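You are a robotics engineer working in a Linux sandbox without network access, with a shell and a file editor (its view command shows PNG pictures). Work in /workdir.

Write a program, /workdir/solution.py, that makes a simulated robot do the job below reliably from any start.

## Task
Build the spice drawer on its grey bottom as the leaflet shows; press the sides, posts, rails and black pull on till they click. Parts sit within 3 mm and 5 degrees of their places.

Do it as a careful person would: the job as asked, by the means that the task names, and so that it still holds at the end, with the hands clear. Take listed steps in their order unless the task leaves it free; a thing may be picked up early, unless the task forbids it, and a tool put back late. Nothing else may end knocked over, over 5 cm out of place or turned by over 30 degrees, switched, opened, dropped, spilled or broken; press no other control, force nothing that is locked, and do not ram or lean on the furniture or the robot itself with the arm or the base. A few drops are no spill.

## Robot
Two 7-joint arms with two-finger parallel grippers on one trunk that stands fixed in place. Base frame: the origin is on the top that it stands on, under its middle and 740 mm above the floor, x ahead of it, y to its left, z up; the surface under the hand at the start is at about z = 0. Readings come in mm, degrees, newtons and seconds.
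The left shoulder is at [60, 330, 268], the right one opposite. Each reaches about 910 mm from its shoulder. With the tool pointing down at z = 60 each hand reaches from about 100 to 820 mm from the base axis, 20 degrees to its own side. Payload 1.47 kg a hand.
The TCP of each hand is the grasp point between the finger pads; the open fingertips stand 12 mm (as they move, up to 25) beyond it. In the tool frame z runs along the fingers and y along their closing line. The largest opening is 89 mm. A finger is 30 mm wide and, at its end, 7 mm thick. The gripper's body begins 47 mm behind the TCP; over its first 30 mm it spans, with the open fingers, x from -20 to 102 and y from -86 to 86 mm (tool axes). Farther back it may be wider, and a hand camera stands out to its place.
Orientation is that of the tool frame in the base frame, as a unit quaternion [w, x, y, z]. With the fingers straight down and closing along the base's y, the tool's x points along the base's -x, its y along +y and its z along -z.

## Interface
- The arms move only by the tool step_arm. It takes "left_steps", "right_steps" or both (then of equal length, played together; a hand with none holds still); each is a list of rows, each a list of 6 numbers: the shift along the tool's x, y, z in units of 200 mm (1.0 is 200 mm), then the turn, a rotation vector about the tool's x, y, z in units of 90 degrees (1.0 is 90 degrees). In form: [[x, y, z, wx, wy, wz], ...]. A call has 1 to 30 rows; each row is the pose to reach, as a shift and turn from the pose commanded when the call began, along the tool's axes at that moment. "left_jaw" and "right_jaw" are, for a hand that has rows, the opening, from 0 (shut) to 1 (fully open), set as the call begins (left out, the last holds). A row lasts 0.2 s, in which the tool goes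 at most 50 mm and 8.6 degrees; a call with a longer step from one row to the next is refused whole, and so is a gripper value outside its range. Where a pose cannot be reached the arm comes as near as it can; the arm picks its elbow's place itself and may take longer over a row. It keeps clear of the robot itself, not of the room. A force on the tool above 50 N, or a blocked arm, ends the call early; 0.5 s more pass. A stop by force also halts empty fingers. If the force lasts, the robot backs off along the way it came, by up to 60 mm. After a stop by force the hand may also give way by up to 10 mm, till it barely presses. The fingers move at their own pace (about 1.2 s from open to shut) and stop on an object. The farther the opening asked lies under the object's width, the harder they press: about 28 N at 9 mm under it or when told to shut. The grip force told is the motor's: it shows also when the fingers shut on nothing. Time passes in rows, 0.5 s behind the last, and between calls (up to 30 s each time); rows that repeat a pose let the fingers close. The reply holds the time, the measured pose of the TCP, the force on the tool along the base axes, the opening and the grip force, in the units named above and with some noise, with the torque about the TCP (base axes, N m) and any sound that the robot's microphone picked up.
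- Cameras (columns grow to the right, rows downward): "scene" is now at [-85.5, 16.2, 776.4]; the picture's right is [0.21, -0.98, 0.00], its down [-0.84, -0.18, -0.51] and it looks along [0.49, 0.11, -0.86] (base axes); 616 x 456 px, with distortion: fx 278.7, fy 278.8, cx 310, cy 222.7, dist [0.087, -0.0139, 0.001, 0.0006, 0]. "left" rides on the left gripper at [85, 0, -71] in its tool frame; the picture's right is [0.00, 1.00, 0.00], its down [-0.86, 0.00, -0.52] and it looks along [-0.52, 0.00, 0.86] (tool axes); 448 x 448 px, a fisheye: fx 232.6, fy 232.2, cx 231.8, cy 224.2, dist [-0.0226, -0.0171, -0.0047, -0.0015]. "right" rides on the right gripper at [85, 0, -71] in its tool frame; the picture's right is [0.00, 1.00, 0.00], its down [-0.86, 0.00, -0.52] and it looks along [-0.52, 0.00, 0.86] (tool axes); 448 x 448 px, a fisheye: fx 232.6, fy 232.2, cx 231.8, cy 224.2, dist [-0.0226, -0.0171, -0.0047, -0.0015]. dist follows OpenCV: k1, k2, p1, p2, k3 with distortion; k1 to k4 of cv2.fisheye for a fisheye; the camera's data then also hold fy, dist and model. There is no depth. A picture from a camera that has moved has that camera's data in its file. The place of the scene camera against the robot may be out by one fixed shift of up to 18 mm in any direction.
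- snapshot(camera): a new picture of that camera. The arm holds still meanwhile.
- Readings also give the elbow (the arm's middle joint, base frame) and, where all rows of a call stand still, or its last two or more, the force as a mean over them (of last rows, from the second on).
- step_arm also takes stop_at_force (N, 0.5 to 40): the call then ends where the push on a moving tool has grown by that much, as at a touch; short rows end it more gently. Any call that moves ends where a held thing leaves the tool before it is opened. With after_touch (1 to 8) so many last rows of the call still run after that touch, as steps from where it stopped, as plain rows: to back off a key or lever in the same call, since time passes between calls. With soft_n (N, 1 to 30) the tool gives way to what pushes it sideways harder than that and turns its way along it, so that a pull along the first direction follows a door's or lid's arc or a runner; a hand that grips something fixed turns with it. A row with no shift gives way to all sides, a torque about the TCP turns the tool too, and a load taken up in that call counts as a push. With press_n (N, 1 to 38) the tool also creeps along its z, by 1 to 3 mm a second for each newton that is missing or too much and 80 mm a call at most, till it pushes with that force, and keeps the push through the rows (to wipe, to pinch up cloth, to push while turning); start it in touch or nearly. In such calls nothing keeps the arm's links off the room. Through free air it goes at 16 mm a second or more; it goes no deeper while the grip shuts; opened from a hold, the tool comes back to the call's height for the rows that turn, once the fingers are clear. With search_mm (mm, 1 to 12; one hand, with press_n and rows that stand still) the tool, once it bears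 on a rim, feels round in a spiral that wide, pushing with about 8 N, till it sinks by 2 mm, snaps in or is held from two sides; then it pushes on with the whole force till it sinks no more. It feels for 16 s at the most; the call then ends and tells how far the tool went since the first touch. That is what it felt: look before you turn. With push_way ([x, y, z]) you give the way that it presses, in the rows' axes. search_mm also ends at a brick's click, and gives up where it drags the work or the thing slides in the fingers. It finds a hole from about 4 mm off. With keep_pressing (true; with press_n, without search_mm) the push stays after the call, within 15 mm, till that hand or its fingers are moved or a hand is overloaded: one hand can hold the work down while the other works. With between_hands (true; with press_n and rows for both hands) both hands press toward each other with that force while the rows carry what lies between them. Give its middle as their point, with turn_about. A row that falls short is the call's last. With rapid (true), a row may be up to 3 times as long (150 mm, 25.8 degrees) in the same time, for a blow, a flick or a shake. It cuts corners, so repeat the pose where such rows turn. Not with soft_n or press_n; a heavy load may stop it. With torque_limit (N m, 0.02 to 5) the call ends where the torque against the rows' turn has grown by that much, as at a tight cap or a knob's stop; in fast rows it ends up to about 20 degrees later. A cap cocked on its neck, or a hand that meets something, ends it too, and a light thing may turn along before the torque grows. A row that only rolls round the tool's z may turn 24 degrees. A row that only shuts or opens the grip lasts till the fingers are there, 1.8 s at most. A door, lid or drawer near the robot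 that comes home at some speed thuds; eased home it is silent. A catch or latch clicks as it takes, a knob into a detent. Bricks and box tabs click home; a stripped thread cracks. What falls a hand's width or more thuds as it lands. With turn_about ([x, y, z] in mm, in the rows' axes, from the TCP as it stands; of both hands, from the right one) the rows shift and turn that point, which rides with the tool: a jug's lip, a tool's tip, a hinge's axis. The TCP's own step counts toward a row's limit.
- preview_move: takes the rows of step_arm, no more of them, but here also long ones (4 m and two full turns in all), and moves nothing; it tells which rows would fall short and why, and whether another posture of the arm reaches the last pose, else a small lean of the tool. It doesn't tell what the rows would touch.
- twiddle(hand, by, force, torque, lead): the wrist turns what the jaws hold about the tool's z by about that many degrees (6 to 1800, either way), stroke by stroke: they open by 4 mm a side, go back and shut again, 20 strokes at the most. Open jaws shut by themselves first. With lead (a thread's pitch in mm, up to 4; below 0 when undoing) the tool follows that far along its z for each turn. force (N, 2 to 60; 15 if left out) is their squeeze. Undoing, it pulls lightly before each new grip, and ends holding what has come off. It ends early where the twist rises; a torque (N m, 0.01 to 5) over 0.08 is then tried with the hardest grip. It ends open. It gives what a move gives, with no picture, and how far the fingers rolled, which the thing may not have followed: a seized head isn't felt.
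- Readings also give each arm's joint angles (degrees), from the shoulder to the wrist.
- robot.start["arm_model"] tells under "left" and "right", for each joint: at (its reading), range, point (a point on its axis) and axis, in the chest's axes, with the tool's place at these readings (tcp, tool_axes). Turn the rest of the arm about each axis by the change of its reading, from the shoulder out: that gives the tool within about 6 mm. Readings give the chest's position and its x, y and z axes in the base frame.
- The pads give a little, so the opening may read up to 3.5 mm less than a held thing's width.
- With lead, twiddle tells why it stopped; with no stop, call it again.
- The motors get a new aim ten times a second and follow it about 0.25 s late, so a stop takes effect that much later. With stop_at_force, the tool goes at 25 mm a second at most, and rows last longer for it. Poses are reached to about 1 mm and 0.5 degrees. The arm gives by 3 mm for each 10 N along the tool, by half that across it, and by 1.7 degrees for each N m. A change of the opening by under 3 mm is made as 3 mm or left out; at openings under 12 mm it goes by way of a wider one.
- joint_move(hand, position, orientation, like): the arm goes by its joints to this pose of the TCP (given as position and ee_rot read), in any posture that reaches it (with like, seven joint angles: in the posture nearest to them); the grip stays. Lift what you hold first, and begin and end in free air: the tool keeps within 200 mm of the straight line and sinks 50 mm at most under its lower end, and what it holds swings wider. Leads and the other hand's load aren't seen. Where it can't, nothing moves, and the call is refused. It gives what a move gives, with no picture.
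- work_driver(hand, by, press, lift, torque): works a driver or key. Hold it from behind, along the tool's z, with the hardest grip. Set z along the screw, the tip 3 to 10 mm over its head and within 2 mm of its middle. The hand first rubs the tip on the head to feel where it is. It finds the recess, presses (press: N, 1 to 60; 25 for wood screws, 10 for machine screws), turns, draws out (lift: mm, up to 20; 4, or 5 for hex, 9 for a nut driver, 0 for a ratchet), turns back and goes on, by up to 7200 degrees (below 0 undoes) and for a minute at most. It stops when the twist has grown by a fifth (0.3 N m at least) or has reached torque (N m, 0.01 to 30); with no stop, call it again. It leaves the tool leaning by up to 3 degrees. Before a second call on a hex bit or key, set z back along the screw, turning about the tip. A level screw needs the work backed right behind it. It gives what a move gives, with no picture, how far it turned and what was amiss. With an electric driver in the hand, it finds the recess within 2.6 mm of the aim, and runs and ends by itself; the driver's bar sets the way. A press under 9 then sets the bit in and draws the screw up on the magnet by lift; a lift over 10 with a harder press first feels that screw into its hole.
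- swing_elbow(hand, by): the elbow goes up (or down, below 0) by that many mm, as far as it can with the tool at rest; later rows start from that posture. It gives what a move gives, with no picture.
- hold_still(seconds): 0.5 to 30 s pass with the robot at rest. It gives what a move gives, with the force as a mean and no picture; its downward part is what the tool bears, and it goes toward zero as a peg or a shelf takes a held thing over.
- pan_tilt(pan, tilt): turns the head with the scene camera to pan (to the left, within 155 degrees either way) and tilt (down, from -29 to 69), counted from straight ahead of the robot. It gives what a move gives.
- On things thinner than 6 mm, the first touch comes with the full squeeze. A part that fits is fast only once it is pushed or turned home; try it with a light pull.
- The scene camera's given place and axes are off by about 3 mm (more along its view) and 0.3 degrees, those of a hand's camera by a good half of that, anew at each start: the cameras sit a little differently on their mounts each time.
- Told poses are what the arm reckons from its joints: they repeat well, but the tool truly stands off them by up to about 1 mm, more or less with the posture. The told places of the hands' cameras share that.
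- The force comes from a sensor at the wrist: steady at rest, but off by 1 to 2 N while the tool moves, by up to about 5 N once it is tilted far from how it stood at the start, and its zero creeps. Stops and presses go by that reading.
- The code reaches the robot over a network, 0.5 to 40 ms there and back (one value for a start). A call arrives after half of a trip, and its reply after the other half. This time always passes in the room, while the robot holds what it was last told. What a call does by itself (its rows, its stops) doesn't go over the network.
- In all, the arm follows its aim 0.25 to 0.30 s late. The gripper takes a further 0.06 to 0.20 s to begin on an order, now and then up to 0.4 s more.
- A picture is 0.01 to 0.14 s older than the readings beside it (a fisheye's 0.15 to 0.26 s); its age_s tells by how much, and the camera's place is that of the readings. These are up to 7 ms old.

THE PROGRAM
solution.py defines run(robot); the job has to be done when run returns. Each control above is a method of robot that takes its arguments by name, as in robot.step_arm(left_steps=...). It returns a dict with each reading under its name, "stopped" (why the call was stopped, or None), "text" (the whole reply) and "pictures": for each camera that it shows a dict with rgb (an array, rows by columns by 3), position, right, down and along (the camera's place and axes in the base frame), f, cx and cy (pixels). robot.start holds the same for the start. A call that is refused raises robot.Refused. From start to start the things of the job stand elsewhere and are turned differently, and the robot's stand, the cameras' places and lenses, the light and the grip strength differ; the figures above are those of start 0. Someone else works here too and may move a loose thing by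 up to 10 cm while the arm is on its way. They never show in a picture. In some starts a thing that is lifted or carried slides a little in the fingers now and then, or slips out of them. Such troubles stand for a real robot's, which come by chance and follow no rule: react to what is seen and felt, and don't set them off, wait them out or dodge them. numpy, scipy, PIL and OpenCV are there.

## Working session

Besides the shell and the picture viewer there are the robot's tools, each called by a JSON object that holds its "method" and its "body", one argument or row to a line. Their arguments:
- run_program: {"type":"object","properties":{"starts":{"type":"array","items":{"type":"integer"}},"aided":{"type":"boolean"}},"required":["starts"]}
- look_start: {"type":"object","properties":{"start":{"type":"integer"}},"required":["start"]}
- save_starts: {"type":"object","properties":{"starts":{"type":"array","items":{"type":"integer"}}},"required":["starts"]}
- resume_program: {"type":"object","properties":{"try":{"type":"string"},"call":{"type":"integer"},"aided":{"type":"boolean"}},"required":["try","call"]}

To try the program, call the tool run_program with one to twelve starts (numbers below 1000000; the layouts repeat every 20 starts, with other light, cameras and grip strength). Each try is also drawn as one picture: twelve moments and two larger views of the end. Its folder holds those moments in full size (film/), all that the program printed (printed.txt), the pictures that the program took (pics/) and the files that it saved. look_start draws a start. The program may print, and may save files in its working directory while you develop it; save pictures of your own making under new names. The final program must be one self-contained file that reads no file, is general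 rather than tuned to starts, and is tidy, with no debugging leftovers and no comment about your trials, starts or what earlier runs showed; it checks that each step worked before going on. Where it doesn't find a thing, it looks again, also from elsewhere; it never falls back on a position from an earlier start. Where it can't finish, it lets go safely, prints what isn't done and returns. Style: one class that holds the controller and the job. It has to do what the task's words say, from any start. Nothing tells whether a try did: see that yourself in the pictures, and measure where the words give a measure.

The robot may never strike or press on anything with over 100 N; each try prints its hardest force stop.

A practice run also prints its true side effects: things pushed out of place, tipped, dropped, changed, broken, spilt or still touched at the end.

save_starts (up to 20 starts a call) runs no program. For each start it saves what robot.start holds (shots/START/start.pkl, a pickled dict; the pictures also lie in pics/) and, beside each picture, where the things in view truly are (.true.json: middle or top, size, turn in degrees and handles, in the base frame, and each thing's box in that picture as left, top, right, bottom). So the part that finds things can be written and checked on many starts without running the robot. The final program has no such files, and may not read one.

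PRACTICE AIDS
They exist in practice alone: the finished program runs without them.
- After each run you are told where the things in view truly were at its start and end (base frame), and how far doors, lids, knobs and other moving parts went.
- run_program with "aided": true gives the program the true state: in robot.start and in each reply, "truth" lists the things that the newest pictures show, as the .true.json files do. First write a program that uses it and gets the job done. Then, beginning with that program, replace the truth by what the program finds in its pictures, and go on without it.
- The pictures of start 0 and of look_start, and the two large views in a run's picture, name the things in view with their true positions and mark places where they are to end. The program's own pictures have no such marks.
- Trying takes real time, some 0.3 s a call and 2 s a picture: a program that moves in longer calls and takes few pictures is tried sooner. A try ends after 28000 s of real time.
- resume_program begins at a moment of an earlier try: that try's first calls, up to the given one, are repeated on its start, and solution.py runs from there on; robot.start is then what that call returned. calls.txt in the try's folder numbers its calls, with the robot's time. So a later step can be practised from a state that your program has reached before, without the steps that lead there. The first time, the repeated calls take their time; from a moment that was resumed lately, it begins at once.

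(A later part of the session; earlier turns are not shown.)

```bash
cd /workdir; sed -n 1,420p dev/sol.py
```

```text
"""Builds the spice drawer from its kit, in the leaflet's order.

Parts are found by fitting their outlines to the hand cameras' pictures, and go in by feel.
Lengths are in mm, angles in degrees, forces in N. A part's frame sits in the middle of its top
face with x along it; the drawer's frame is that of its bottom, x to the back and y to the left.
"""
import contextlib
import itertools
import math
import re
from collections import namedtuple
from types import SimpleNamespace as Record

import cv2
import numpy as np
from numpy.linalg import inv, norm
from scipy.optimize import least_squares
from scipy.spatial.transform import Rotation


def pose(x=0.0, y=0.0, z=0.0, roll=0.0, pitch=0.0, yaw=0.0):
    T = np.eye(4)
    T[:3, :3] = Rotation.from_euler('xyz', [roll, pitch, yaw], degrees=True).as_matrix()
    T[:3, 3] = x, y, z
    return T


def figures(T):
    """The six numbers that pose() takes."""
    return np.r_[T[:3, 3], Rotation.from_matrix(T[:3, :3]).as_euler('xyz', degrees=True)]


def poses(shifts, spins):
    """A stack of poses, from rows of x, y, z and of roll, pitch, yaw."""
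    T = np.tile(np.eye(4), (len(spins), 1, 1))
    T[:, :3, :3], T[:, :3, 3] = Rotation.from_euler('xyz', spins, degrees=True).as_matrix(), shifts
    return T


def moved(T, points):
    return points @ np.swapaxes(T[..., :3, :3], -1, -2) + (T[:, None, :3, 3] if T.ndim == 3 else T[:3, 3])


def raised(T, by):
    return pose(z=by) @ T


def at_height(T, z):
    return raised(T, z - T[2, 3])


def turned(T, yaw):
    """T turned about the vertical through its own origin."""
    return pose(*T[:3, 3], yaw=yaw) @ pose(*-T[:3, 3]) @ T


def levelled(T):
    return pose(*figures(T) * [1, 1, 1, 0, 0, 1])


def line(A, B, step=49.0):
    """Poses from A to B, at most a step apart and turning no faster than a row may."""
    length, spin = norm(B[:3, 3] - A[:3, 3]), Rotation.from_matrix(A[:3, :3].T @ B[:3, :3]).as_rotvec()
    turn = 23 if length + norm(spin[:2]) < 1e-4 else 8.5
    count = max(1, math.ceil(max(length / step, np.degrees(norm(spin)) / turn)))
    path = []
    for share in np.arange(1, count + 1) / count:
        T = A + (B - A) * share
        T[:3, :3] = A[:3, :3] @ Rotation.from_rotvec(spin * share).as_matrix()
        path.append(T)
    return path


def stroke(a, b):
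    """An edge, cut into short strokes of seven points each."""
    a, b = np.array(a, float), np.array(b, float)
    length = norm(b - a)
    trim = (b - a) * min(1 / length, 0.25)
    return np.linspace(a + trim, b - trim, 7 * math.ceil(length / 10)).reshape(-1, 7, 3)


def uprights(spans, ys, z0, z1):
    return [stroke((x, y, z0), (x, y, z1)) for span in spans for x in span for y in ys]


def board(x0, x1, y0, y1, z=0.0, grooves=(), depth=0.0):
    """The edges of a board's top face, with grooves (from, to) in its y0 face."""
    cuts = [c for a, b in grooves for c in ((a, y0, z), (a, y0 + depth, z), (b, y0 + depth, z), (b, y0, z))]
    corners = [(x0, y0, z)] + cuts + [(x1, y0, z), (x1, y1, z), (x0, y1, z)]
    return [stroke(a, b) for a, b in zip(corners, corners[1:] + corners[:1])]


def block(x0, x1, y0, y1, z0, z1):
    return board(x0, x1, y0, y1, z0) + board(x0, x1, y0, y1, z1) + uprights([(x0, x1)], (y0, y1), z0, z1)


def ring(x, y, z, radius):
    angle = np.linspace(0, 2 * np.pi, 56, endpoint=False).reshape(8, 7)
    return [np.stack([x + radius * np.cos(angle), y + radius * np.sin(angle), z + 0 * angle], -1)]


def shape(top, *boxes, marks=(), rods=(), bulk=None, mirror=1, grey=True):
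    """What a part looks like. Its boxes (x0, x1, y0, y1, z0, z1) hide what lies behind them.

    Upright, it is found by the edges of its top. Lying anyhow, it is found by the edges of its bulk, by the marks
    that tell its faces apart and by the flanks of its rods (x, z0, z1, radius, weight). Lines of negative weight
    must not show: they run on beyond its ends. Its core is the middle of its bulk, with x along it.
    """
    flip = np.array([1, mirror, 1])
    bulk = np.reshape(bulk or boxes[0], (3, 2))
    slim = np.ptp(bulk, axis=1).argmax() == 2
    lines = [(edge, 0, 2) for edge in marks]
    if not slim:
        lines += [(edge, 0, 1) for edge in block(*bulk.ravel())]
        lines += [(stroke((x * 1.04, y, z), (x + np.sign(x) * 22, y, z)), 0, -2) for x, y, z in itertools.product(*bulk)]
    lines += [(stroke((x, 0, z0), (x, 0, z1)), side * radius, weight) for x, z0, z1, radius, weight in rods for side in (1, -1)]
    pieces = [(piece * flip, radius, weight) for edge, radius, weight in lines for piece in edge]
    strokes, radii, weights = map(np.array, zip(*pieces))
    ways, core = strokes[:, -1] - strokes[:, 0], pose(*bulk.mean(1), pitch=90 * slim)
    half = np.abs(np.ptp(bulk, axis=1) / 2 @ core[:3, :3])
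    hull = list(itertools.product(np.linspace(-1, 1, 1 + int(half[0] / 6) * 2), (-0.8, 0.8), (-0.9, 0.9)))
    return Record(strokes=np.concatenate(top) * flip, boxes=np.sort(np.reshape(boxes, (-1, 3, 2)) * flip[:, None]),
                  points=strokes[:, 3], ways=ways / norm(ways, axis=1, keepdims=True), radii=radii, weights=weights,
                  core=core, half=half, hull=moved(core, hull * half), grey=grey)


SLOTS = [(x - 3.3, x + 3.3) for x in (-58.5, 0, 58.5)]
NOTCHES = [(x - 3.4, x + 3.4) for x in (-56, 0, 56)]
GROOVES = [(-121.2, -112.8), (111.7, 124.3)]
POST_HOLES = ring(-85, 0, 0, 2.6) + ring(85, 0, 0, 2.6)
INNER_BOARD = (-120.5, 120.5, -26.7, -19.1, -95, -39)

BOTTOM = shape(board(-130, 130, -131, 131) + [r for x in (-90, 60) for y in (-124, 124) for r in ring(x, y, 0, 3.2)],
               (-130, 130, -131, 131, -16, 0))
LEFT_SIDE, RIGHT_SIDE = (
    shape(board(-130, 130, -7, 7, 0, GROOVES, 4) + POST_HOLES, (-130, 130, -7, 7, -56, 0), mirror=mirror,
          marks=POST_HOLES + uprights(GROOVES, [-7], -56, 0), rods=[(x, -57, -65, 2.7, 4) for x in (-90, 60)])
    for mirror in (1, -1))
BACK = shape(board(-120.5, 120.5, -6, 6, 0, SLOTS, 3) + uprights(SLOTS, [-6], 0, -40), (-120.5, 120.5, -6, 6, -56, 0),
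             marks=uprights(SLOTS, [-6], -56, 0))
FRONT = shape(board(-145, -60.5, -9, 9) + board(60.5, 145, -9, 9) + [stroke((-60, y, -2.5), (60, y, -2.5)) for y in (-9, 9)]
              + board(*INNER_BOARD[:4], -39, SLOTS, 3) + uprights(SLOTS, [-26.7], -39, -79),
              (-145, 145, -9, 9, -103, -2.5), (-145, -60.5, -9, 9, -3, 0), (60.5, 145, -9, 9, -3, 0), INNER_BOARD,
              marks=block(*INNER_BOARD) + uprights(SLOTS, [-26.7], -95, -39), bulk=(-145, 145, -9, 9, -103, 0), grey=False)
OAK = shape([edge for a, b in np.reshape([-115, *np.ravel(NOTCHES), 115], (4, 2)) for edge in board(a, b, -3, 3)],
            (-115, 115, -3, 3, -45, 0), marks=uprights(NOTCHES, (-3, 3), -22.5, 0), grey=False)
WALNUT = shape(board(-116.5, 116.5, -3, 3), (-116.5, 116.5, -3, 3, -45, 0),
               marks=uprights(SLOTS, (-3, 3), -45, -22.5), grey=False)
POST = shape(ring(0, 0, 0, 2.25) + ring(0, 0, -7, 5) + uprights([[0]], (-5, 5), -8, -32), (-3.5, 3.5, -3.5, 3.5, -32, -7),
             rods=[(0, z, z - 6, 4.4, 1 if -40 < z < 0 else -2) for z in (14, 8, -8, -14, -20, -26, -42, -48)]
             + [(0, z, z - 7, 2.2, 1) for z in (0, -33)], bulk=(-5, 5, -5, 5, -40, 0))
RAIL = shape(board(-105, 105, -6, 6), (-105, 105, -6, 6, -13, 0), marks=ring(-85, 0, -13, 2.6) + ring(85, 0, -13, 2.6))
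PULL = shape(board(-60, 60, -19, 19), (-60, 60, -19, 19, -14.5, 0),
             marks=[stroke((-60, y, -14.5), (60, y, -14.5)) for y in (-4.7, -2.2)])

# The table and the kit's board with its racks, and spare places for parts, in the drawer's frame.
KIT = np.reshape([(-999, 999, -999, 999, -99, -31), (-183, 147, -479, 479, -31, -16), (-130, 130, -131, 131, -16, 0)]
                 + [(x - 19, x + 19, y - 19, y + 19, -16, -10) for x in (-122, 122) for y in (-122, 122)]
                 + [(-131, 96, y - 10, y + 10, -16, -4) for y in (-190, 190)] + [(-141, -38, -405, -388, -16, -4)]
                 + [(x - 8, x + 8, y0, y1, -16, -4) for x in (-112, 76) for y0, y1 in ((213, 327), (-372, -213), (404, 457))]
                 + [(x - 8.5, x + 8.5, y - 8.5, y + 8.5, -16, -4) for x, y in ((32, -405), (87, -405), (72, 365), (117, 365))]
                 + [(x - 9, x + 9, y - 6, y + 6, -16, -4) for x in (-153, 17) for y in (363, -452)], (-1, 3, 2))
SPARE_HOLE = pose(42, -190, 28)
RAIL_REST = {'left': pose(-18, 252, 9), 'right': pose(-18, -252, 9)}

# Where no part is looked for: on the leaflet's stand and in the room round the kit.
BEYOND = np.reshape([(157, 450, -320, 320, -31, 10), (-999, -320, -999, 999, -99, 999), (260, 999, -999, 999, -99, 999),
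                     (-999, 999, -999, -570, -99, 999), (-999, 999, 570, 999, -99, 999)], (-1, 3, 2))

# The feet of the arms and of the head, in the base frame.
TRUNK = np.array([[(-20, 130), (y - 70, y + 70), (0, 200)] for y in (-330, 0, 330)])

# Points on the outside of a finger, from the middle of its pad's end, and of the gripper's body and camera.
FINGER = np.array([(x, y, z) for x in range(-15, 16, 5)
                   for y, z in [(0, 0), (3.5, 0), (7, 0), (10, -6), (12.5, -12)] + list(np.linspace((12.5, -42), (48, -62), 8))])
BODY = np.array([(x, y, -47) for x in range(-24, 103, 6) for y in (-42, -21, 0, 21, 42)])

BOTTOM_TOP = 31.0
DOWN = pose(roll=180)
SIGN = {'left': 1, 'right': -1}
OTHER = {'left': 'right', 'right': 'left'}
SHOULDER = {hand: np.array([60, 330 * sign]) for hand, sign in SIGN.items()}
FULL_OPENING = 89.0
FINGERTIPS = 24.5
PAD_MIDDLE = 12.0
WRIST = 247.0
TRAVEL_HEIGHT = 185.0
STATION_POSTURE = [17, -10, 0, 149, 103, 79, 40]
USUAL_MISS = np.array([0.6, 0.6, 0.6, 0.3, 0.3, 0.3])
ENDS = np.array([-1, 1])
ZIGZAG = [(0, y) for y in (0.8, 1.6, 0.4, -0.6, -1.4, -2.2, -1, 0, 1, 2, 2.8, 1.6, 0.4, -0.8, -2, -3, -1.5, 0, 1.5)]
LENGTHWISE = [(x, 0) for x in (0.6, -0.6, 1.2, -1.2, 0.3, -0.3, 1.8, -1.8, 0.9, -0.9, 2.4, -2.4)]
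RINGS = [(0, 0)] + [(r * math.cos(a), r * math.sin(a)) for r, n in ((1.4, 6), (2.7, 10)) for a in np.arange(n) * 2 * np.pi / n]

INSIDE = np.c_[np.linspace(-0.7, 0.7, 9), np.resize([0.4, 0, -0.4], 9), np.repeat([0.4, -0.4, 0], 3)]
CHANCE = 0.3
RANDOM = np.random.default_rng(0)
SLANTS = np.array([(0, 0), (-0.2, 0), (0.2, 0), (-0.1, -0.08), (0.1, 0.08)])

Gate = namedtuple('Gate', 'height edge half rubs short', defaults=[0, 0, RINGS, 0])


def leaflet():
    """The parts in the order in which they go in.

    rack and seat are a part's places in the kit and in the drawer, both in the drawer's frame; grasp is
    the TCP's x and z on it; guides are the parts that it goes into; clicks are the x at which it is pressed on.
    At a gate it has to find its way into something: it is then height over its seat, and its leading edge,
    at z = edge, reaches half to either side. rubs are the offsets at which the way in is felt for, and short
    is how far one end can keep off its wall.
    """
    parts = []

    def add(name, form, hand, rack, seat, width, grasp, gates, guides, clicks=()):
        parts.append(Record(name=name, shape=form, hand=hand, rack=pose(*rack), seat=seat, width=width, grasp=grasp,
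                            gates=gates, guides=guides, clicks=clicks, home=None, place=None, done=False))

    for hand, form in (('left', LEFT_SIDE), ('right', RIGHT_SIDE)):
        add(f'{hand} side', form, hand, (-18, 190 * SIGN[hand], 52), pose(0, 124 * SIGN[hand], 56), 14, (0, 0),
            [Gate(9.5)], ['bottom'], [0, 130, -45, 45])
    add('back', BACK, 'right', (-18, -352, 40), pose(118, 0, 56, yaw=-90), 12, (0, -10),
        [Gate(56, -56, 120, ZIGZAG, 1.1)], ['side'])
    add('front', FRONT, 'left', (-18, 438, 91), pose(-139.9, 0, 95, yaw=90), 18, (0, -10),
        [Gate(56, -95, 120, ZIGZAG, 1.1)], ['side'])
    for n in range(3):
        add(f'oak divider {n + 1}', OAK, 'left', (-18, 232 + 40 * n, 29), pose(-0.4, 58.5 * (n - 1), 45), 6, (0, -8),
            [Gate(56, -45, 114, ZIGZAG, 0.9)], ['back', 'front'])
    walls_and_notches = [Gate(56, -45, 116, [(0, 0)] * 16, 3), Gate(45, -45, 58.5, LENGTHWISE), Gate(22.5, -22.5, 58.5, ZIGZAG)]
    for n in range(3):
        add(f'walnut divider {n + 1}', WALNUT, 'right', (-18, -232 - 40 * n, 29), pose(55.6 - 56 * n, 0, 45, yaw=-90),
            6, (29, -8), walls_and_notches, ['oak', 'side'])
    for n, (hand, x, y) in enumerate((('right', 32, -405), ('right', 87, -405), ('left', 72, 365), ('left', 117, 365))):
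        add(f'post {n + 1}', POST, hand, (x, y, 28), pose(170 * (n % 2) - 85, 124 * SIGN[hand], 88), 10, (0, 0),
            [Gate(8)], [f'{hand} side'], [0])
    for hand, y in (('left', 363), ('right', -452)):
        add(f'{hand} rail', RAIL, hand, (-68, y, 9), pose(0, 124 * SIGN[hand], 94), 12, (0, 4),
            [Gate(7)], [f'{hand} side'], [0])
    add('pull', PULL, 'right', (-88, -403, 8.3), pose(-146.9, 0, 95, yaw=-90), 38, (10, 4),
        [Gate(14.5, rubs=RINGS[:1] + LENGTHWISE[:4] + RINGS[1:])], ['front'], [0])
    return parts


def project(view, points, eye=None):
    eye = view.eye if eye is None else eye
    q = (points - eye[:3, 3]) @ eye[:3, :3]
    radius = np.hypot(q[..., 0], q[..., 1]) + 1e-9
    angle = np.arctan2(radius, q[..., 2])
    bent = angle * np.polyval(view.lens, np.minimum(angle, 1.2) ** 2)
    return q[..., :2] * (bent / radius)[..., None] * view.focal + view.centre


def cast(starts, ways, solids, margin=0.0):
    """How far along its way each ray first meets one of the solids (pose, boxes), these shrunk by the margin."""
    reach = np.inf
    for T, boxes in solids:
        start, way = (np.moveaxis(np.float32(v), -1, 0).copy() for v in (moved(inv(T), starts), ways @ T[:3, :3] + 1e-9))
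        for box in np.float32(boxes + (margin, -margin)):
            a, b = (np.array([(box[k, end] - start[k]) / way[k] for k in range(3)]) for end in (0, 1))
            enter, leave = np.minimum(a, b).max(0), np.maximum(a, b).min(0)
            reach = np.where((enter < leave) & (leave > 0), np.minimum(reach, enter), reach)
    return reach


def in_sight(view, points, solids):
    """Which points lie in the picture with neither the gripper nor one of the solids before them."""
    uv = project(view, points)
    size = view.image.shape[0]
    free = (norm(uv - view.centre, axis=-1) < 0.482 * size) & (uv[..., 1] < 0.78 * size) & (uv[..., 0] < size - 5)
    return free & (cast(points, view.eye[:3, 3] - points, solids + [view.fingers], 0.9) >= 1)


def colours(view, uv):
    flat = uv.reshape(-1, uv.shape[-2], 2).astype(np.float32)
    return cv2.remap(view.image, flat, None, cv2.INTER_CUBIC).reshape(*uv.shape[:-1], 3)


def sureness(slope, colour):
    """How surely a change of colour per pixel is an edge, from 0 to 1."""
    return slope ** 2 / (slope ** 2 + (2.5 + 0.025 * colour.mean(-1)) ** 2)


def edges_near(view, strokes, reach):
    """For each stroke: its pixel and normal, and the offsets and weights of the edges along that normal."""
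    uv = project(view, strokes)
    along = np.gradient(uv, axis=1)
    normal = along[..., ::-1] * [1, -1] / (norm(along, axis=-1, keepdims=True) + 1e-9)
    steps = np.arange(-2 * reach - 2, 2 * reach + 3) / 2
    profile = colours(view, uv[:, :, None] + normal[:, :, None] * steps[:, None]).mean(1)
    slope = norm(profile[:, 2:] - profile[:, :-2], axis=-1)
    a, b, c = slope[:, :-2], slope[:, 1:-1], slope[:, 2:]
    peak = (b > a) & (b >= c)
    offset = steps[2:-2] + np.where(peak, (c - a) / (4 * (2 * b - a - c) + 1e-9), 0)
    return uv[:, 3], normal[:, 3], offset, peak * sureness(b, profile[:, 2:-2])


def fit(view, strokes, T, span, slack, solids):
    """The pose near T that lays the strokes on the picture's edges, and the share of them that are there.

    For each of the six figures of a pose, span is how far to search and slack how far it is apt to be off.
    """
    slack = np.array(slack) + 1e-9
    strokes = strokes[in_sight(view, moved(T, strokes[:, ::3]), solids).all(1)]
    if len(strokes) < 5:
        return Record(pose=T, score=0.0)

    def rates(q, normal):
        uv = [project(view, moved(T @ pose(*q + d), strokes[:, 3])) for d in np.eye(7, 6) / 10]
        return 10 * ((uv[:6] - uv[6]) * normal).sum(-1).T

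    q = np.zeros(6)
    if any(span):
        J = rates(q, edges_near(view, moved(T, strokes), 1)[1])
        reach = int(min(45, np.abs(J * span).sum(1).max() + 3))
        offset, weight = edges_near(view, moved(T, strokes), reach)[2:]
        bins = np.arange(-2 * reach, 2 * reach + 1) / 2
        counts = np.minimum(np.ceil(np.percentile(np.abs(J), 97, axis=0) * span), 18).astype(int)
        grid = np.array(list(itertools.product(*[np.linspace(-s, s, 2 * n + 1) if n else [0] for s, n in zip(span, counts)])))
        total = -0.5 * ((grid / slack) ** 2).sum(1)
        for j, o, w in zip(J, offset, weight):
            total += np.interp(grid @ j, bins, (w * np.exp(-(bins[:, None] - o) ** 2 / 1.6)).max(1), 0, 0)
        q = grid[total.argmax()]
    for width in (1.2, 0.8, 0.6, 0.5):
        uv, normal, offset, weight = edges_near(view, moved(T @ pose(*q), strokes), 3)
        best = np.arange(len(uv)), (weight * np.exp(-offset ** 2 / 3)).argmax(1)
        offset, weight = offset[best], weight[best]
        J, step = rates(q, normal) * slack, np.zeros(6)
        for _ in range(4):
            trust = weight / (1 + ((offset - J @ step) / width) ** 2) ** 2 / 0.5 ** 2
            step = np.linalg.solve((J.T * trust) @ J + np.eye(6), (J.T * trust) @ offset - q / slack)
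        q = q + step * slack
    hits = weight * np.exp(-(offset - J @ step) ** 2 / 1.5)
    return Record(pose=T @ pose(*q), score=hits.mean(), hits=hits, strokes=strokes, trust=trust, normal=normal,
                  seen=uv + normal * offset[:, None])


def sweep(view, form, T, reach, yaws, cell):
    """Level poses within reach of T at which the picture shows something like the form's top, best first."""
    strokes = form.strokes[np.abs(form.strokes[..., 2]).max(1) < 3]
    inner = int(reach / cell)
    outer = inner + int(norm(strokes, axis=-1).max() / cell) + 2
    x, y = np.mgrid[-outer:outer + 1, -outer:outer + 1] * cell
    plane = np.stack([x, y, 0 * x], -1) + T[:3, 3]
    flat = cv2.GaussianBlur(colours(view, project(view, plane)), (0, 0), 0.8)
    free = in_sight(view, plane, [])
    dx, dy = np.gradient(flat, axis=(0, 1))
    maps = [free * sureness(0.6 * norm(dx * math.sin(a) - dy * math.cos(a), axis=-1), flat) for a in np.arange(12) * np.pi / 12]
    found = []
    for yaw in yaws:
        turn = turned(T, yaw)[:3, :3]
        total = 0
        for points in strokes @ turn.T:
            way = points[-1] - points[0]
            i, j = np.rint(points[3, :2] / cell).astype(int) + outer - inner
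            total = total + maps[round(math.atan2(way[1], way[0]) * 12 / np.pi) % 12][i:i + 2 * inner + 1, j:j + 2 * inner + 1]
        for i, j in np.argwhere((total == cv2.dilate(total, np.ones((5, 5)))) & (total > 0.8 * total.max())):
            found.append((total[i, j], pose((i - inner) * cell, (j - inner) * cell) @ turned(T, yaw)))
    return [T for _, T in sorted(found, key=lambda item: -item[0])[:8]]


def clutter(view, T):
    """How much of the bottom's face shows edges, if it lies at T."""
    x, y = np.mgrid[-114:115:3, -114:115:3]
    flat = colours(view, project(view, moved(T, np.stack([x, y, 0 * x], -1).reshape(-1, 3)).reshape(*x.shape, 3)))
    return sureness(np.hypot(*norm(np.gradient(flat, axis=(0, 1)), axis=-1)), flat).mean()


def survey(solids, niches, drawer, tried):
    """The relief: the heights of the known things on the table, in cells of 2 mm, with these grown sideways by so much.

    Shrunk, it has the niches cut out of it. It also keeps the spots that were tried in vain.
    """
    x, y = np.mgrid[0:700:2, -700:900:2]
    ground, up = np.stack([x, y, 0 * x], -1), np.array([0, 0, 1])
    heights = np.float32(200 - cast(ground + 200 * up, -up, solids))
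    maps = {grown: cv2.dilate(heights, np.ones((grown + 1, grown + 1))) for grown in (0, 2, 4, 40)}
    maps[-2] = cv2.erode(np.minimum(heights, cast(ground, up, niches)), np.ones((3, 3)))
    return Record(maps=maps, middle=drawer[1, 3], tried=np.reshape(tried, (-1, 3)))


def vain_tries(form, relief, T):
    """How many of the spots that were tried in vain lie at the part, if it lies at T."""
    return (np.abs(moved(inv(T @ form.core), relief.tried)) < form.half + 20).all(-1).sum(-1)


def clearance(relief, points, grown):
    """How high the lowest of the points is over the relief."""
    i, j = np.rint(points[..., 0] / 2).astype(int), np.rint(points[..., 1] / 2 + 350).astype(int)
    return (points[..., 2] - relief.maps[grown][i.clip(0, 349), j.clip(0, 799)]).min(-1)


def mark_edges(view, solids, blind=()):
    """Gives the view the depth of the known solids, the edges that they do not explain, and where it is not grey."""
    eye, size = view.eye[:3, 3], len(view.image)
    flat = (np.mgrid[:size, :size].T - view.centre) / view.focal
    bent, angles = norm(flat, axis=-1) + 1e-9, np.linspace(0, 1.3, 99)
    angle = np.interp(bent, angles * np.polyval(view.lens, angles ** 2), angles)
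    rays = np.dstack([flat * (np.sin(angle) / bent)[..., None], np.cos(angle)]) @ view.eye[:3, :3].T
    depth = np.float32(np.minimum(cast(eye, rays, solids), 999))
    free = in_sight(view, eye + 200 * rays, []) & (cast(eye, rays, blind) > depth)
    view.known = cv2.dilate(np.float32(np.abs(cv2.Laplacian(depth, -1)) > 0.002 * depth), np.ones((2, 2)))
    dx, dy = (cv2.Sobel(view.image, -1, a, 1 - a) for a in (1, 0))
    thin = (cv2.Canny(np.int16(dx), np.int16(dy), 14, 14, L2gradient=True) > 0) & free & (view.known == 0)
    weight = thin * sureness(np.hypot(norm(dx, axis=-1), norm(dy, axis=-1)) / 8, view.image)
    turn = np.arctan2(2 * (dx * dy).sum(-1), (dx * dx - dy * dy).sum(-1))
    view.edges = [np.uint8(255 * weight * np.exp(-5 * (1 + np.cos(turn - k * np.pi / 6)))) for k in range(12)]
    view.depth = depth * free
    view.tinted = np.clip(5 * np.log((view.image[..., :2].max(-1) + 12) / (view.image[..., 2] + 12)) - 0.5, 0, 1)


def pixels(view, points):
    """The rows and columns at which the points appear in a marked view, and which of them nothing known hides."""
    u, v = np.moveaxis(np.rint(project(view, points)).astype(int).clip(0, len(view.depth) - 1), -1, 0)
    return v, u, norm(points - view.eye[:3, 3], axis=-1) < view.depth[v, u] + 4


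def lookalikes(form, T):
    """The poses in which the part's bulk fills the same room as at T."""
    flips = [pose(roll=roll, yaw=yaw) for roll in range(0, 360, 90 if form is RAIL else 180) for yaw in (0, 180)]
    return np.array([T @ form.core @ flip @ inv(form.core) for flip in flips])
```

```bash
cd /workdir; sed -n 420,880p dev/sol.py
```

```text
def blur_edges(view, width):
    """Gives a marked view the worth of an edge at each place and direction, in percent: nil where one shows by chance."""
    def soft(image):
        return cv2.GaussianBlur(np.float32(image), (0, 0), width)

    chance = CHANCE * (1 - soft(view.known))
    view.worth = np.array([np.int8(np.rint(np.minimum(width * soft(edges), 100) - 100 * chance)) for edges in view.edges])


def evidence(form, views, T, every=1):
    """For each pose: how many more of the part's edge points show than would by chance, and how many are in sight."""
    points, ways, radii, weights = (a[::every] for a in (form.points, form.ways, form.radii, form.weights))
    axis, way = moved(T, points), ways @ np.swapaxes(T[:, :3, :3], 1, 2)
    total = count = 0
    for view in views:
        eye = view.eye[:3, 3]
        aside = np.cross(way, axis - eye)
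        P = axis + aside * (radii / norm(aside, axis=-1))[..., None]
        along = project(view, P + way) - project(view, P)
        v, u, seen = pixels(view, P)
        hits = view.worth[np.rint(np.arctan2(along[..., 1], along[..., 0]) * 12 / np.pi).astype(int) % 12, v, u] / 100
        if form is not POST:
            seen &= cast(points, (eye - axis) @ T[:, :3, :3], [(np.eye(4), form.boxes)], 0.5) > 1
        score = (seen * np.where(weights > 0, hits, np.maximum(hits, 0))) @ weights
        count = count + seen @ np.maximum(weights, 0)
        if form.grey:
            v, u, seen = pixels(view, moved(T @ form.core, INSIDE * form.half))
            score -= 0.8 * np.abs(score) * (seen * view.tinted[v, u]).sum(1) / (seen.sum(1) + 1)
        total = total + score
    return total * every, count * every


def merit(form, views, relief, T, width):
    """The evidence, less for poses that float over the relief, sink into it or were tried in vain."""
    every = min(int(width * 1.4), len(form.points) // 24) | 1
    score = np.concatenate([evidence(form, views, some, every)[0] for some in np.array_split(T, 1 + len(T) // 2000)])
    if relief:
        hull = moved(T, form.hull)
        off = np.maximum(-clearance(relief, hull, -2), clearance(relief, hull, 4))
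        score -= 0.1 * np.abs(score) * np.minimum(np.maximum(off - 2 - width, 0) + 0.7 * vain_tries(form, relief, T), 9)
    return score


def shake(form, views, relief, T, stages):
    """Improves the poses by random steps, in stages of (blur, poses kept, rounds); returns them best first, with their merits."""
    scale = np.r_[2.5, 1, 1, 57 / form.half[1:].max(), 57 / form.half[0], 57 / form.half[0]]
    for width, keep, rounds in stages:
        for view in views:
            blur_edges(view, width)
        score = merit(form, views, relief, T, width)
        best = np.argsort(-score)[:keep]
        T, score = T[best], score[best]
        for _ in range(rounds):
            tries = np.tile(T, (1 + 1500 // len(T), 1, 1))
            steps = RANDOM.normal(size=(len(tries), 6)) * scale * width * RANDOM.uniform(0, 1.6, (len(tries), 1))
            steps *= RANDOM.random(steps.shape) < 0.6
            tries = tries @ form.core @ poses(steps[:, :3], steps[:, 3:]) @ inv(form.core)
            tries, scores = np.r_[T, tries], np.r_[score, merit(form, views, relief, tries, width)]
            best = scores.reshape(-1, len(T)).argmax(0) * len(T) + np.arange(len(T))
            T, score = tries[best], scores[best]
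    return T[np.argsort(-score)], np.sort(score)[::-1]


def search_near(form, views, relief, guesses, heading, blurs=(1.5, 1)):
    """The best pose near the guesses or their lookalikes, and the share of the part's edges that show.

    Where the pictures cannot tell, the part is taken to point along the heading.
    """
    T = np.concatenate([lookalikes(form, guess) for guess in guesses])
    T, score = shake(form, views, relief, T, [(width, len(T), 10) for width in blurs])
    best = T[(score + 0.02 * np.abs(score) * (T[:, :3, 0] @ heading)).argmax()]
    total, count = evidence(form, views, best[None])
    return Record(pose=best, share=total[0] / (count[0] + 10) + CHANCE)


def search_about(form, views, relief, spots):
    """The likeliest poses of a part that rests on the relief somewhere about the spots."""
    count = 40000
    anyhow = RANDOM.uniform(-1, 1, (count, 3)) * (180, min(85, 2700 / form.half[0]), 180)
    square = RANDOM.integers(0, 4, (count, 3)) * (90, 0, 90) + RANDOM.normal(size=(count, 3)) * (0, 0, 15)
    T = poses(RANDOM.choice(spots, count) + RANDOM.normal(size=(count, 3)) * (60, 70, 0),
              np.where(RANDOM.random((count, 3)) < (0.4, 0.3, 0.4), anyhow, square)) @ inv(form.core)
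    T[:, 2, 3] -= np.concatenate([clearance(relief, moved(some, form.hull), -2) for some in np.array_split(T, 20)])
    return list(shake(form, views, relief, T, ((6, 2000, 6), (4, 700, 6), (2.5, 150, 8), (1.5, 30, 8)))[0][:4])


def pinched(form, T):
    """The pose nearest to T, in a tool's frame, in which the part lies flat between the pads."""
    core = T @ form.core
    face = core[:3, 1 + np.abs(core[1, 1:3]).argmax()]
    core[:3, :3] = Rotation.from_rotvec(np.cross(face * np.sign(face[1]), (0, 1, 0))).as_matrix() @ core[:3, :3]
    core[1, 3] = 0
    return core @ inv(form.core)


def by_its_holes(views, T):
    """The pose of a rail that hangs at T whose holes face the view that shows a dark spot near its free end."""
    def darkness(view):
        shade = colours(view, project(view, axis) + [[(-3, 0)], [(0, 0)], [(3, 0)]]).mean(-1)
        return 1 - (shade.min(1) / np.median(shade, axis=1)).min()

    axis = moved(T @ RAIL.core, np.linspace((72, 0, 0), (97, 0, 0), 26) * np.sign(T[2, 0]))
    eye = max(views, key=darkness).eye[:3, 3]
    return min(lookalikes(RAIL, T)[::2], key=lambda flip: flip[:3, 2] @ (eye - flip[:3, 3]))


def fingertips(opening):
    """How far the fingertips stand beyond the TCP."""
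    return FINGERTIPS - 12.5 * (opening / FULL_OPENING) ** 2


def cramp(hand, T):
    """By how much tool poses fold the arm too tightly or come too near the other arm."""
    def distance(shoulder, behind):
        return norm((T[..., :3, 3] - behind * T[..., :3, 2])[..., :2] - SHOULDER[shoulder], axis=-1)

    return np.maximum(0, np.maximum(228 - distance(hand, WRIST), 198 - distance(OTHER[hand], 100)))


def off_shoulders(T):
    """T moved outward as far as a long part, or a hand that turns about, needs to keep clear of the shoulders."""
    xy = T[:2, 3]
    for shoulder in SHOULDER.values():
        xy = shoulder + (xy - shoulder) * max(1, 250 / norm(xy - shoulder))
    return pose(*xy - T[:2, 3]) @ T


def awkwardness(hand, T, openings, relief):
    """The cost of tool poses at these openings: for running into things, leaning, cramping the arm and leaving the kit."""
    points = [moved(T, BODY)]
    for opening, side in itertools.product(openings, (1, -1)):
        points.append(moved(T, (FINGER + np.c_[0 * opening, opening / 2, fingertips(opening)][:, None]) * (1, side, 1)))
    points = np.concatenate(points, 1)
    cost = sum(weight * np.clip(-clearance(relief, points, grown), 0, most)
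               for grown, weight, most in ((0, 3, 30), (2, 1, 4), (4, 0.5, 4)))
    cost += np.degrees(np.arccos(-T[:, 2, 2].clip(-1, 1))) ** 2 / 250 + 2 * cramp(hand, T)
    cost += np.maximum(0, np.abs(T[:, 1, 3] - WRIST * T[:, 1, 2] - relief.middle) - 550)
    return cost + 999 * ((openings[0] > FULL_OPENING) | (T[:, 2, 2] > -0.5) | (T[:, 0, 0] < -0.5))


def random_grasp(part, place, relief, missed, endwise):
    """The best of many random grasps across a part that lies at that place; a post can also be taken endwise.

    A good one keeps clear of other things, goes deep, is square to the part, near its middle and upright,
    and is not one that has missed before. A post is handy only if it is held near one end, with the other free.
    """
    form, count = part.shape, 2000
    core, half, rod = form.core, form.half, form is POST
    if form is FRONT and place[2, 1] < -0.6:
        core, half = pose(0, -18, -67), np.array([120, 9, 28])
    if rod:
        place = pose(*figures(place @ core) * [1, 1, 1, 0, 1, 1]) @ DOWN @ inv(core)
        core, half = core @ pose(yaw=90 * endwise), half[[1, 0, 2]] if endwise else half

    def evenly(low, high):
        return RANDOM.uniform(low, high, count)

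    def sometimes(limit):
        return evenly(-limit, limit) * (evenly(0, 1) < 0.6)

    face, flip, lean = RANDOM.integers(0, 1 if rod else 4, count), RANDOM.integers(0, 2, count), np.abs(sometimes(22))
    skew, offset = sometimes(35), evenly(-1, 1) * (14 if endwise else 23) if rod else sometimes(0.4 * half[0])
    handy = (np.abs(offset - 15.5) < 2.5) & (not endwise) | (not rod)
    slant = np.radians(np.abs(skew)) * (endwise or not rod)
    across, along = half[1 + face % 2], half[2 - face % 2]
    near = np.minimum(along, 8)
    width, spare, depth = 2 * (across * np.cos(slant) + near * np.sin(slant)), evenly(4, 22), evenly(3, 22) + 2 * rod
    beyond = depth + across * np.sin(slant) - near * np.cos(slant) - fingertips(2 * across)
    X, Y, Z = np.eye(3)[:, None]
    pivot = core @ poses(0, 90 * face[:, None] * X) @ poses((near - along)[:, None] * Z, 180 * flip[:, None] * Z)
    square = poses(offset[:, None] * X, -lean[:, None] * Y) @ poses(beyond[:, None] * Z, np.zeros((count, 3)))
    T = place @ pivot @ poses(0, skew[:, None] * X) @ square
    before = T @ poses(-(depth + 4)[:, None] * Z, np.zeros((count, 3)))
    cost = np.maximum(awkwardness(part.hand, T, (width + spare, 2 * across + 2), relief),
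                      awkwardness(part.hand, before, [width + spare], relief))
    depth -= 4 * rod
    cost += 16 * np.exp(-depth / 5) + 12 * np.exp(-spare / 6) + np.abs(skew) / 5.7 + lean / 8
    cost += np.abs(offset) * (0.05 + form.half.prod() / 4e5) + (5 + 3 * endwise) * ~handy + flip * (not rod)
    for M in missed:
        cost += 8 * np.exp(-norm(T[:, :3, 3] - M[:3, 3], axis=1) / 15 - norm(T[:, :3, :3] - M[:3, :3], axis=(1, 2)))
    best = cost.argmin()
    return Record(pose=T[best], before=before[best], opening=(width + spare)[best], width=2 * across[best], depth=depth[best],
                  lean=lean[best], slant=slant[best], grip=pivot[best] @ square[best], handy=handy[best], cost=cost[best])


def plan_grasp(part, place, relief, missed=(), rounds=15):
    grasps = [random_grasp(part, place, relief, missed, part.shape is POST and n % 3 == 2) for n in range(rounds)]
    return min(grasps, key=lambda grasp: grasp.cost)


def plan_drag(part, place, relief):
    """The best shift by which to drag a part to where it can be gripped, and the tool's pose with its tips on the part."""
    hull, over = moved(place, part.shape.hull), (place @ part.shape.core)[:3, 3] + (0, 0, 99)
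    lowest = clearance(relief, hull, -2) - 3
    shifts = [shift for shift in RANDOM.uniform(-1, 1, (24, 3)) * (20, 40, 0)
              if clearance(relief, hull + np.linspace(0, shift, 9)[:, None], -2).min() > lowest] or [np.zeros(3)]
    costs = [plan_grasp(part, pose(*shift) @ place, relief, rounds=3).cost + norm(shift) / 10 for shift in shifts]
    shift = shifts[np.argmin(costs)]
    top = over - (0, 0, cast(over[None], np.array([[0, 0, -1]]), [(place, part.shape.boxes)])[0])
    spins, aside = RANDOM.uniform(-1, 1, (4000, 3)) * (40, 20, 115), RANDOM.uniform(-12, 12, (4000, 1))
    T = poses(top, spins) @ DOWN @ poses(aside * (1, 0, 0) - (0, 0, FINGERTIPS), 0 * spins)
    cost = sum(awkwardness(part.hand, pose(*share * shift[:2], -2) @ T, [np.zeros(1)], relief) for share in (0, 1))
    cost += np.abs(aside[:, 0]) / 4
    return Record(pose=T[cost.argmin()], shift=shift, cost=min(costs) + cost.min() / 4)


class DrawerBuilder:
    """Drives the two arms and builds the drawer. A step that cannot be done raises RuntimeError."""

    def __init__(self, robot):
        self.robot = robot
        self.reply = robot.start
        self.aim = {hand: self.tool(hand) for hand in SIGN}
        self.mount = {hand: np.eye(4) for hand in SIGN}
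        self.sightings = {hand: [] for hand in SIGN}
        self.parts = leaflet()
        self.kit = {}
        self.drawer = {}
        self.held = None
        self.rest = dict.fromkeys(SIGN, 0)
        self.heard = []

    # Moving

    def tool(self, hand):
        T = pose(*self.reply[f'{hand}_position'])
        T[:3, :3] = Rotation.from_quat(np.roll(self.reply[f'{hand}_ee_rot'], -1)).as_matrix()
        return T

    def settle(self, hand):
        """With the tool at rest in free air: takes its aim to be where it is, but for half of a small miss."""
        miss = figures(inv(self.aim[hand]) @ self.tool(hand))
        self.aim[hand] = self.aim[hand] @ pose(*miss - miss.clip(-USUAL_MISS, USUAL_MISS) / 2)

    def load(self, hand):
        """Force and torque on the tool, less what they were at rest."""
        force = self.reply.get(f'{hand}_mean force', self.reply[f'{hand}_force'])
        return np.r_[force, self.reply[f'{hand}_torque']] - self.rest[hand]

    def tare(self, hand):
        self.rest[hand] = self.rest[hand] + self.load(hand)

    def take(self, reply):
        self.reply = reply
        self.heard += re.findall('snap|pop', str(reply.get('heard', '')))

    def joints(self):
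        """How many joints are closed: they snap as they close and pop as they spring open."""
        return self.heard.count('snap') - self.heard.count('pop')

    def play(self, paths, jaws=None, **options):
        """Takes each hand along its poses; tells whether the way was gone to its end."""
        length = max(map(len, paths.values()))
        for start in range(0, length, 30):
            call = {f'{hand}_jaw': min(1.0, opening / FULL_OPENING) for hand, opening in (jaws or {}).items()}
            for hand, path in paths.items():
                rows = (path + path[-1:] * length)[start:min(start + 30, length)]
                steps = inv(self.aim[hand]) @ np.array(rows)
                turns = Rotation.from_matrix(steps[:, :3, :3]).as_rotvec(degrees=True)
                call[f'{hand}_steps'] = np.c_[steps[:, :3, 3] / 200, turns / 90].tolist()
                self.aim[hand] = rows[-1]
            self.take(self.robot.step_arm(**call, **options))
            if self.reply['stopped'] or 'out of reach' in self.reply['text']:
                self.aim.update({hand: self.tool(hand) for hand in paths})
                return False
        return True

    def route(self, hand, *goals, step=49.0, hold=0):
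        ends = (self.aim[hand],) + goals
        return [T for A, B in zip(ends, goals) for T in line(A, B, step)] + [ends[-1]] * hold

    def go(self, hand, *goals, step=49.0, hold=0, **options):
        return self.play({hand: self.route(hand, *goals, step=step, hold=hold)}, **options)

    def set_jaw(self, hand, opening):
        self.go(hand, hold=1, jaws={hand: opening})

    def gripping(self, hand):
        return self.reply[f'{hand}_width'] > 2 and self.reply[f'{hand}_finger_force'] > 5

    def unwind(self, hand, T):
        """Brings the arm to T in its plain posture, elbow up."""
        way = T[:2, 3] - SHOULDER[hand]
        azimuth = math.degrees(math.atan2(-SIGN[hand] * way[1], way[0]))
        roll = azimuth + SIGN[hand] * math.degrees(math.atan2(T[1, 0], T[0, 0]))
        self.swing(hand, T, [azimuth, -25, 0, 140, 0, 65, math.remainder(roll, 360)])

    def swing(self, hand, T, posture):
        self.take(self.robot.joint_move(hand=hand, position=T[:3, 3].tolist(), like=posture,
                                        orientation=np.roll(Rotation.from_matrix(T[:3, :3]).as_quat(), 1).tolist()))
        self.aim[hand] = self.tool(hand) if self.reply['stopped'] else T

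    def parking(self, hand):
        middle = self.drawer[hand][1, 3] if self.drawer else 0
        return pose(340, SIGN[hand] * max(420, SIGN[hand] * middle + 380), 280) @ DOWN

    def rise(self, hand, height):
        self.go(hand, at_height(self.aim[hand], max(height, self.aim[hand][2, 3])))

    def way_home(self, hand):
        return self.route(hand, at_height(self.aim[hand], max(TRAVEL_HEIGHT, self.aim[hand][2, 3])), self.parking(hand))

    def park(self, hand):
        """Gets the hand out of the way, by its joints if it cannot get there along a line."""
        if not self.play({hand: self.way_home(hand)}):
            self.unwind(hand, self.parking(hand))

    def straighten(self, hand):
        """Undoes the twist that the upper arm gathers as it works."""
        if abs(self.reply[f'{hand}_joint angles'][2]) > 45:
            self.play({hand: self.way_home(hand)})
            self.unwind(hand, self.parking(hand))

    def travel(self, hand, T, opening=None, height=TRAVEL_HEIGHT):
        """Goes up to height, over and down to T, while the other hand gets out of the way; stops where its load slips out."""
        other, loaded = OTHER[hand], self.gripping(hand)
        if abs(self.aim[other][1, 3] - T[1, 3]) < 250 or self.aim[other][2, 3] < 100:
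            self.park(other)
        up, over = (at_height(end, max(height, end[2, 3])) for end in (self.aim[hand], T))
        way = line(up, over)
        bend = [off_shoulders(way[len(way) // 2])] if loaded and height and len(way) > 4 else []
        paths = {hand: self.route(hand, up, *bend, over, T, hold=2)}
        if norm(self.aim[other][:3, 3] - self.parking(other)[:3, 3]) > 30:
            paths[other] = self.way_home(other)
        if not self.play(paths, None if opening is None else {hand: opening}):
            if loaded and not self.gripping(hand):
                return
            self.park(other)
            self.unwind(hand, raised(over, 50))
            if not self.go(hand, T, hold=2, stop_at_force=10):
                raise RuntimeError(f'the {hand} hand cannot get to its place')
        self.settle(hand)

    # Seeing

    def look(self, hand):
        picture = self.robot.snapshot(camera=hand)['pictures'][hand]
        eye = pose(*picture['position'])
        eye[:3, :3] = Rotation.from_matrix(np.transpose([picture[k] for k in ('right', 'down', 'along')])).as_matrix()
        image = cv2.GaussianBlur(np.float32(picture['rgb']), (0, 0), 0.6)
        return Record(hand=hand, image=image, told=eye, eye=eye @ self.mount[hand],
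                      focal=np.array([picture['f'], picture['fy']]), centre=np.array([picture['cx'], picture['cy']]),
                      lens=np.r_[picture['dist'][::-1], 1], tool=self.tool(hand), fingers=self.fingers(hand))

    def fingers(self, hand):
        """The hand's fingers, as a solid."""
        pad = self.reply[f'{hand}_width'] / 2
        boxes = [(-x, x, side * (pad + 0.3), side * y, z0, z1) for side in (1, -1)
                 for x, y, z0, z1 in ((17, pad + 10, -40, 26), (19, pad + 19, -47, 8), (21, 86, -60, -22))]
        return self.tool(hand), np.sort(np.reshape(boxes, (-1, 3, 2)))

    def solids(self, hand, but=None):
        """Where the parts are, as far as they can hide something."""
        def place(part):
            if part is self.held:
                return self.tool(hand) @ inv(part.grip)
            return self.drawer[hand] @ part.seat if part.done else part.place

        return [(place(part), part.shape.boxes) for part in self.parts if part is not but]

    def find_bottom(self):
        for hand, x, y in (('left', 330, 100), ('right', 330, -130), ('left', 330, 330), ('left', 440, 60), ('right', 330, -360)):
            self.travel(hand, pose(x, y, 270) @ DOWN, FULL_OPENING)
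            view = self.look(hand)
            fits = [fit(view, BOTTOM.strokes, T, (5, 5, 0, 0, 0, 2), (8, 8, 4, 0.3, 0.3, 3), [])
                    for T in sweep(view, BOTTOM, pose(x + 20, y, BOTTOM_TOP), 240, range(-30, 31, 3), 3.0)]
            best = max(fits, key=lambda f: f.score - clutter(view, f.pose), default=Record(score=0))
            if best.score > 0.68 and clutter(view, best.pose) < 0.45 and len(best.strokes) > 0.6 * len(BOTTOM.strokes):
                self.drawer = dict.fromkeys(SIGN, at_height(levelled(best.pose), BOTTOM_TOP))
                return
        raise RuntimeError('the grey bottom is not to be seen')

    def calibrate(self, hand):
        """Finds how the camera sits on the hand, by looking at the bottom from two heights and both ways round.

        The arms do not quite agree on where things are, so each keeps its own place of the drawer.
        """
        drawer = self.drawer[hand]
        self.travel(hand, drawer @ pose(z=200) @ DOWN, FULL_OPENING)
        views = [self.look(hand)]
        low = drawer @ pose(z=120) @ DOWN
        for yaw in (-90, 90):
            self.go(hand, low, turned(low, yaw), hold=2)
            views.append(self.look(hand))
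        self.go(hand, low)
        for reach in (7, 0):
            span = reach, reach, reach / 2, 0, 0, 0
            fits = [fit(view, BOTTOM.strokes, drawer, span, (5, 5, 4, 0.3, 0.3, 1), []) for view in views]
            self.sightings[hand] = [(view, f, drawer, False) for view, f in zip(views, fits) if f.score > 0.5]
            if len(self.sightings[hand]) < len(views):
                raise RuntimeError(f'the {hand} camera does not make out the bottom')
            drawer = drawer @ self.solve_mount(hand)
        self.kit[hand] = self.drawer[hand] = drawer

    def solve_mount(self, hand):
        """Sets the camera's mount to what explains its sightings best; returns the bottom's shift that goes with it."""
        def misses(x):
            errors = [x[:6] * [0.3, 0.3, 0.3, 8, 8, 8], x[9:]]
            for view, f, T, in_hand in self.sightings[hand]:
                T = T @ (pose(x[9], 0, x[10]) if in_hand else pose(x[6], x[7], yaw=x[8]))
                uv = project(view, moved(T, f.strokes[:, 3]), view.told @ pose(*x[:6]))
                errors.append(((uv - f.seen) * f.normal).sum(1) * np.sqrt(f.trust))
            return np.concatenate(errors)

        x = least_squares(misses, np.zeros(11), loss='soft_l1').x
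        self.mount[hand] = pose(*x[:6])
        for view, *_ in self.sightings[hand]:
            view.eye = view.told @ self.mount[hand]
        return pose(x[6], x[7], yaw=x[8])

    def built(self, names=('',)):
        """The edges of the bottom and of the parts that are in, as far as their names match."""
        pieces = [('bottom', BOTTOM.strokes)] + [(p.name, moved(p.seat, p.shape.strokes)) for p in self.parts if p.done]
        return np.concatenate([strokes for name, strokes in pieces if any(n in name for n in names)])

    def see_drawer(self, view, part):
        """Measures the drawer anew, and most closely the parts that the given one goes into."""
        solids = self.solids(view.hand)
        whole = fit(view, self.built(), self.drawer[view.hand], (3, 3, 0, 0, 0, 0.6), (2, 2, 0.6, 0.05, 0.05, 0.4), solids)
        if whole.score < 0.5:
            return None
        self.drawer[view.hand] = at_height(levelled(whole.pose), BOTTOM_TOP)
        close = fit(view, self.built(part.guides), whole.pose, [0] * 6, (0.4, 0.4, 0.1, 0, 0, 0.08), solids)
        return levelled((close if close.score > 0.5 else whole).pose @ part.seat)

    def calibrate_on(self, part):
        """A part between the pads shows where they are in the picture, which the bottom alone cannot."""
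        view = self.look(part.hand)
        T = view.tool @ inv(part.grip)
        f = fit(view, part.shape.strokes, T, (2, 1.5, 0, 0, 0, 0), (1.5, 0.7, 0.3, 0, 0.1, 0.2), [(T, part.shape.boxes)])
        if f.score > 0.6:
            self.sightings[view.hand].append((view, f, T, True))
            self.solve_mount(view.hand)

    def locate(self, part):
        """Looks for a part in its rack, from a second side if need be; tells whether it is there."""
        fits, spin = [], part.shape is not POST
        for x, z, yaw in ((0 if spin else -60, 70, 8), (-25, 95, -12)):
            self.travel(part.hand, turned(pose(x, 0, z) @ part.home @ part.grip, yaw), part.width + 16)
            view = self.look(part.hand)
            fits.append(fit(view, part.shape.strokes, part.home, (5, 3, 0, 0, 0, spin), (3, 2, 0.5, 0, 0, spin),
                            self.solids(part.hand, part) + [(part.home, part.shape.boxes)]))
            if fits[-1].score > 0.6:
                break
        best = max(fits, key=lambda f: f.score)
        if best.score > 0.45:
            part.home = part.place = levelled(best.pose)
        return best.score > 0.45

    # Handling

    def seat(self, part):
        return self.drawer[part.hand] @ part.seat

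    def choose_grip(self, part):
        """The tool's pose on the part: upright, or leaning where the arm would else be cramped."""
        grips = [pose(part.grasp[0], 0, part.grasp[1] + 0.26 * abs(lean), pitch=lean) @ DOWN for lean in (0, 8, -8, 15, -15, 22)]
        return min(grips, key=lambda G: cramp(part.hand, np.array([part.home, self.seat(part)]) @ G).max())
```

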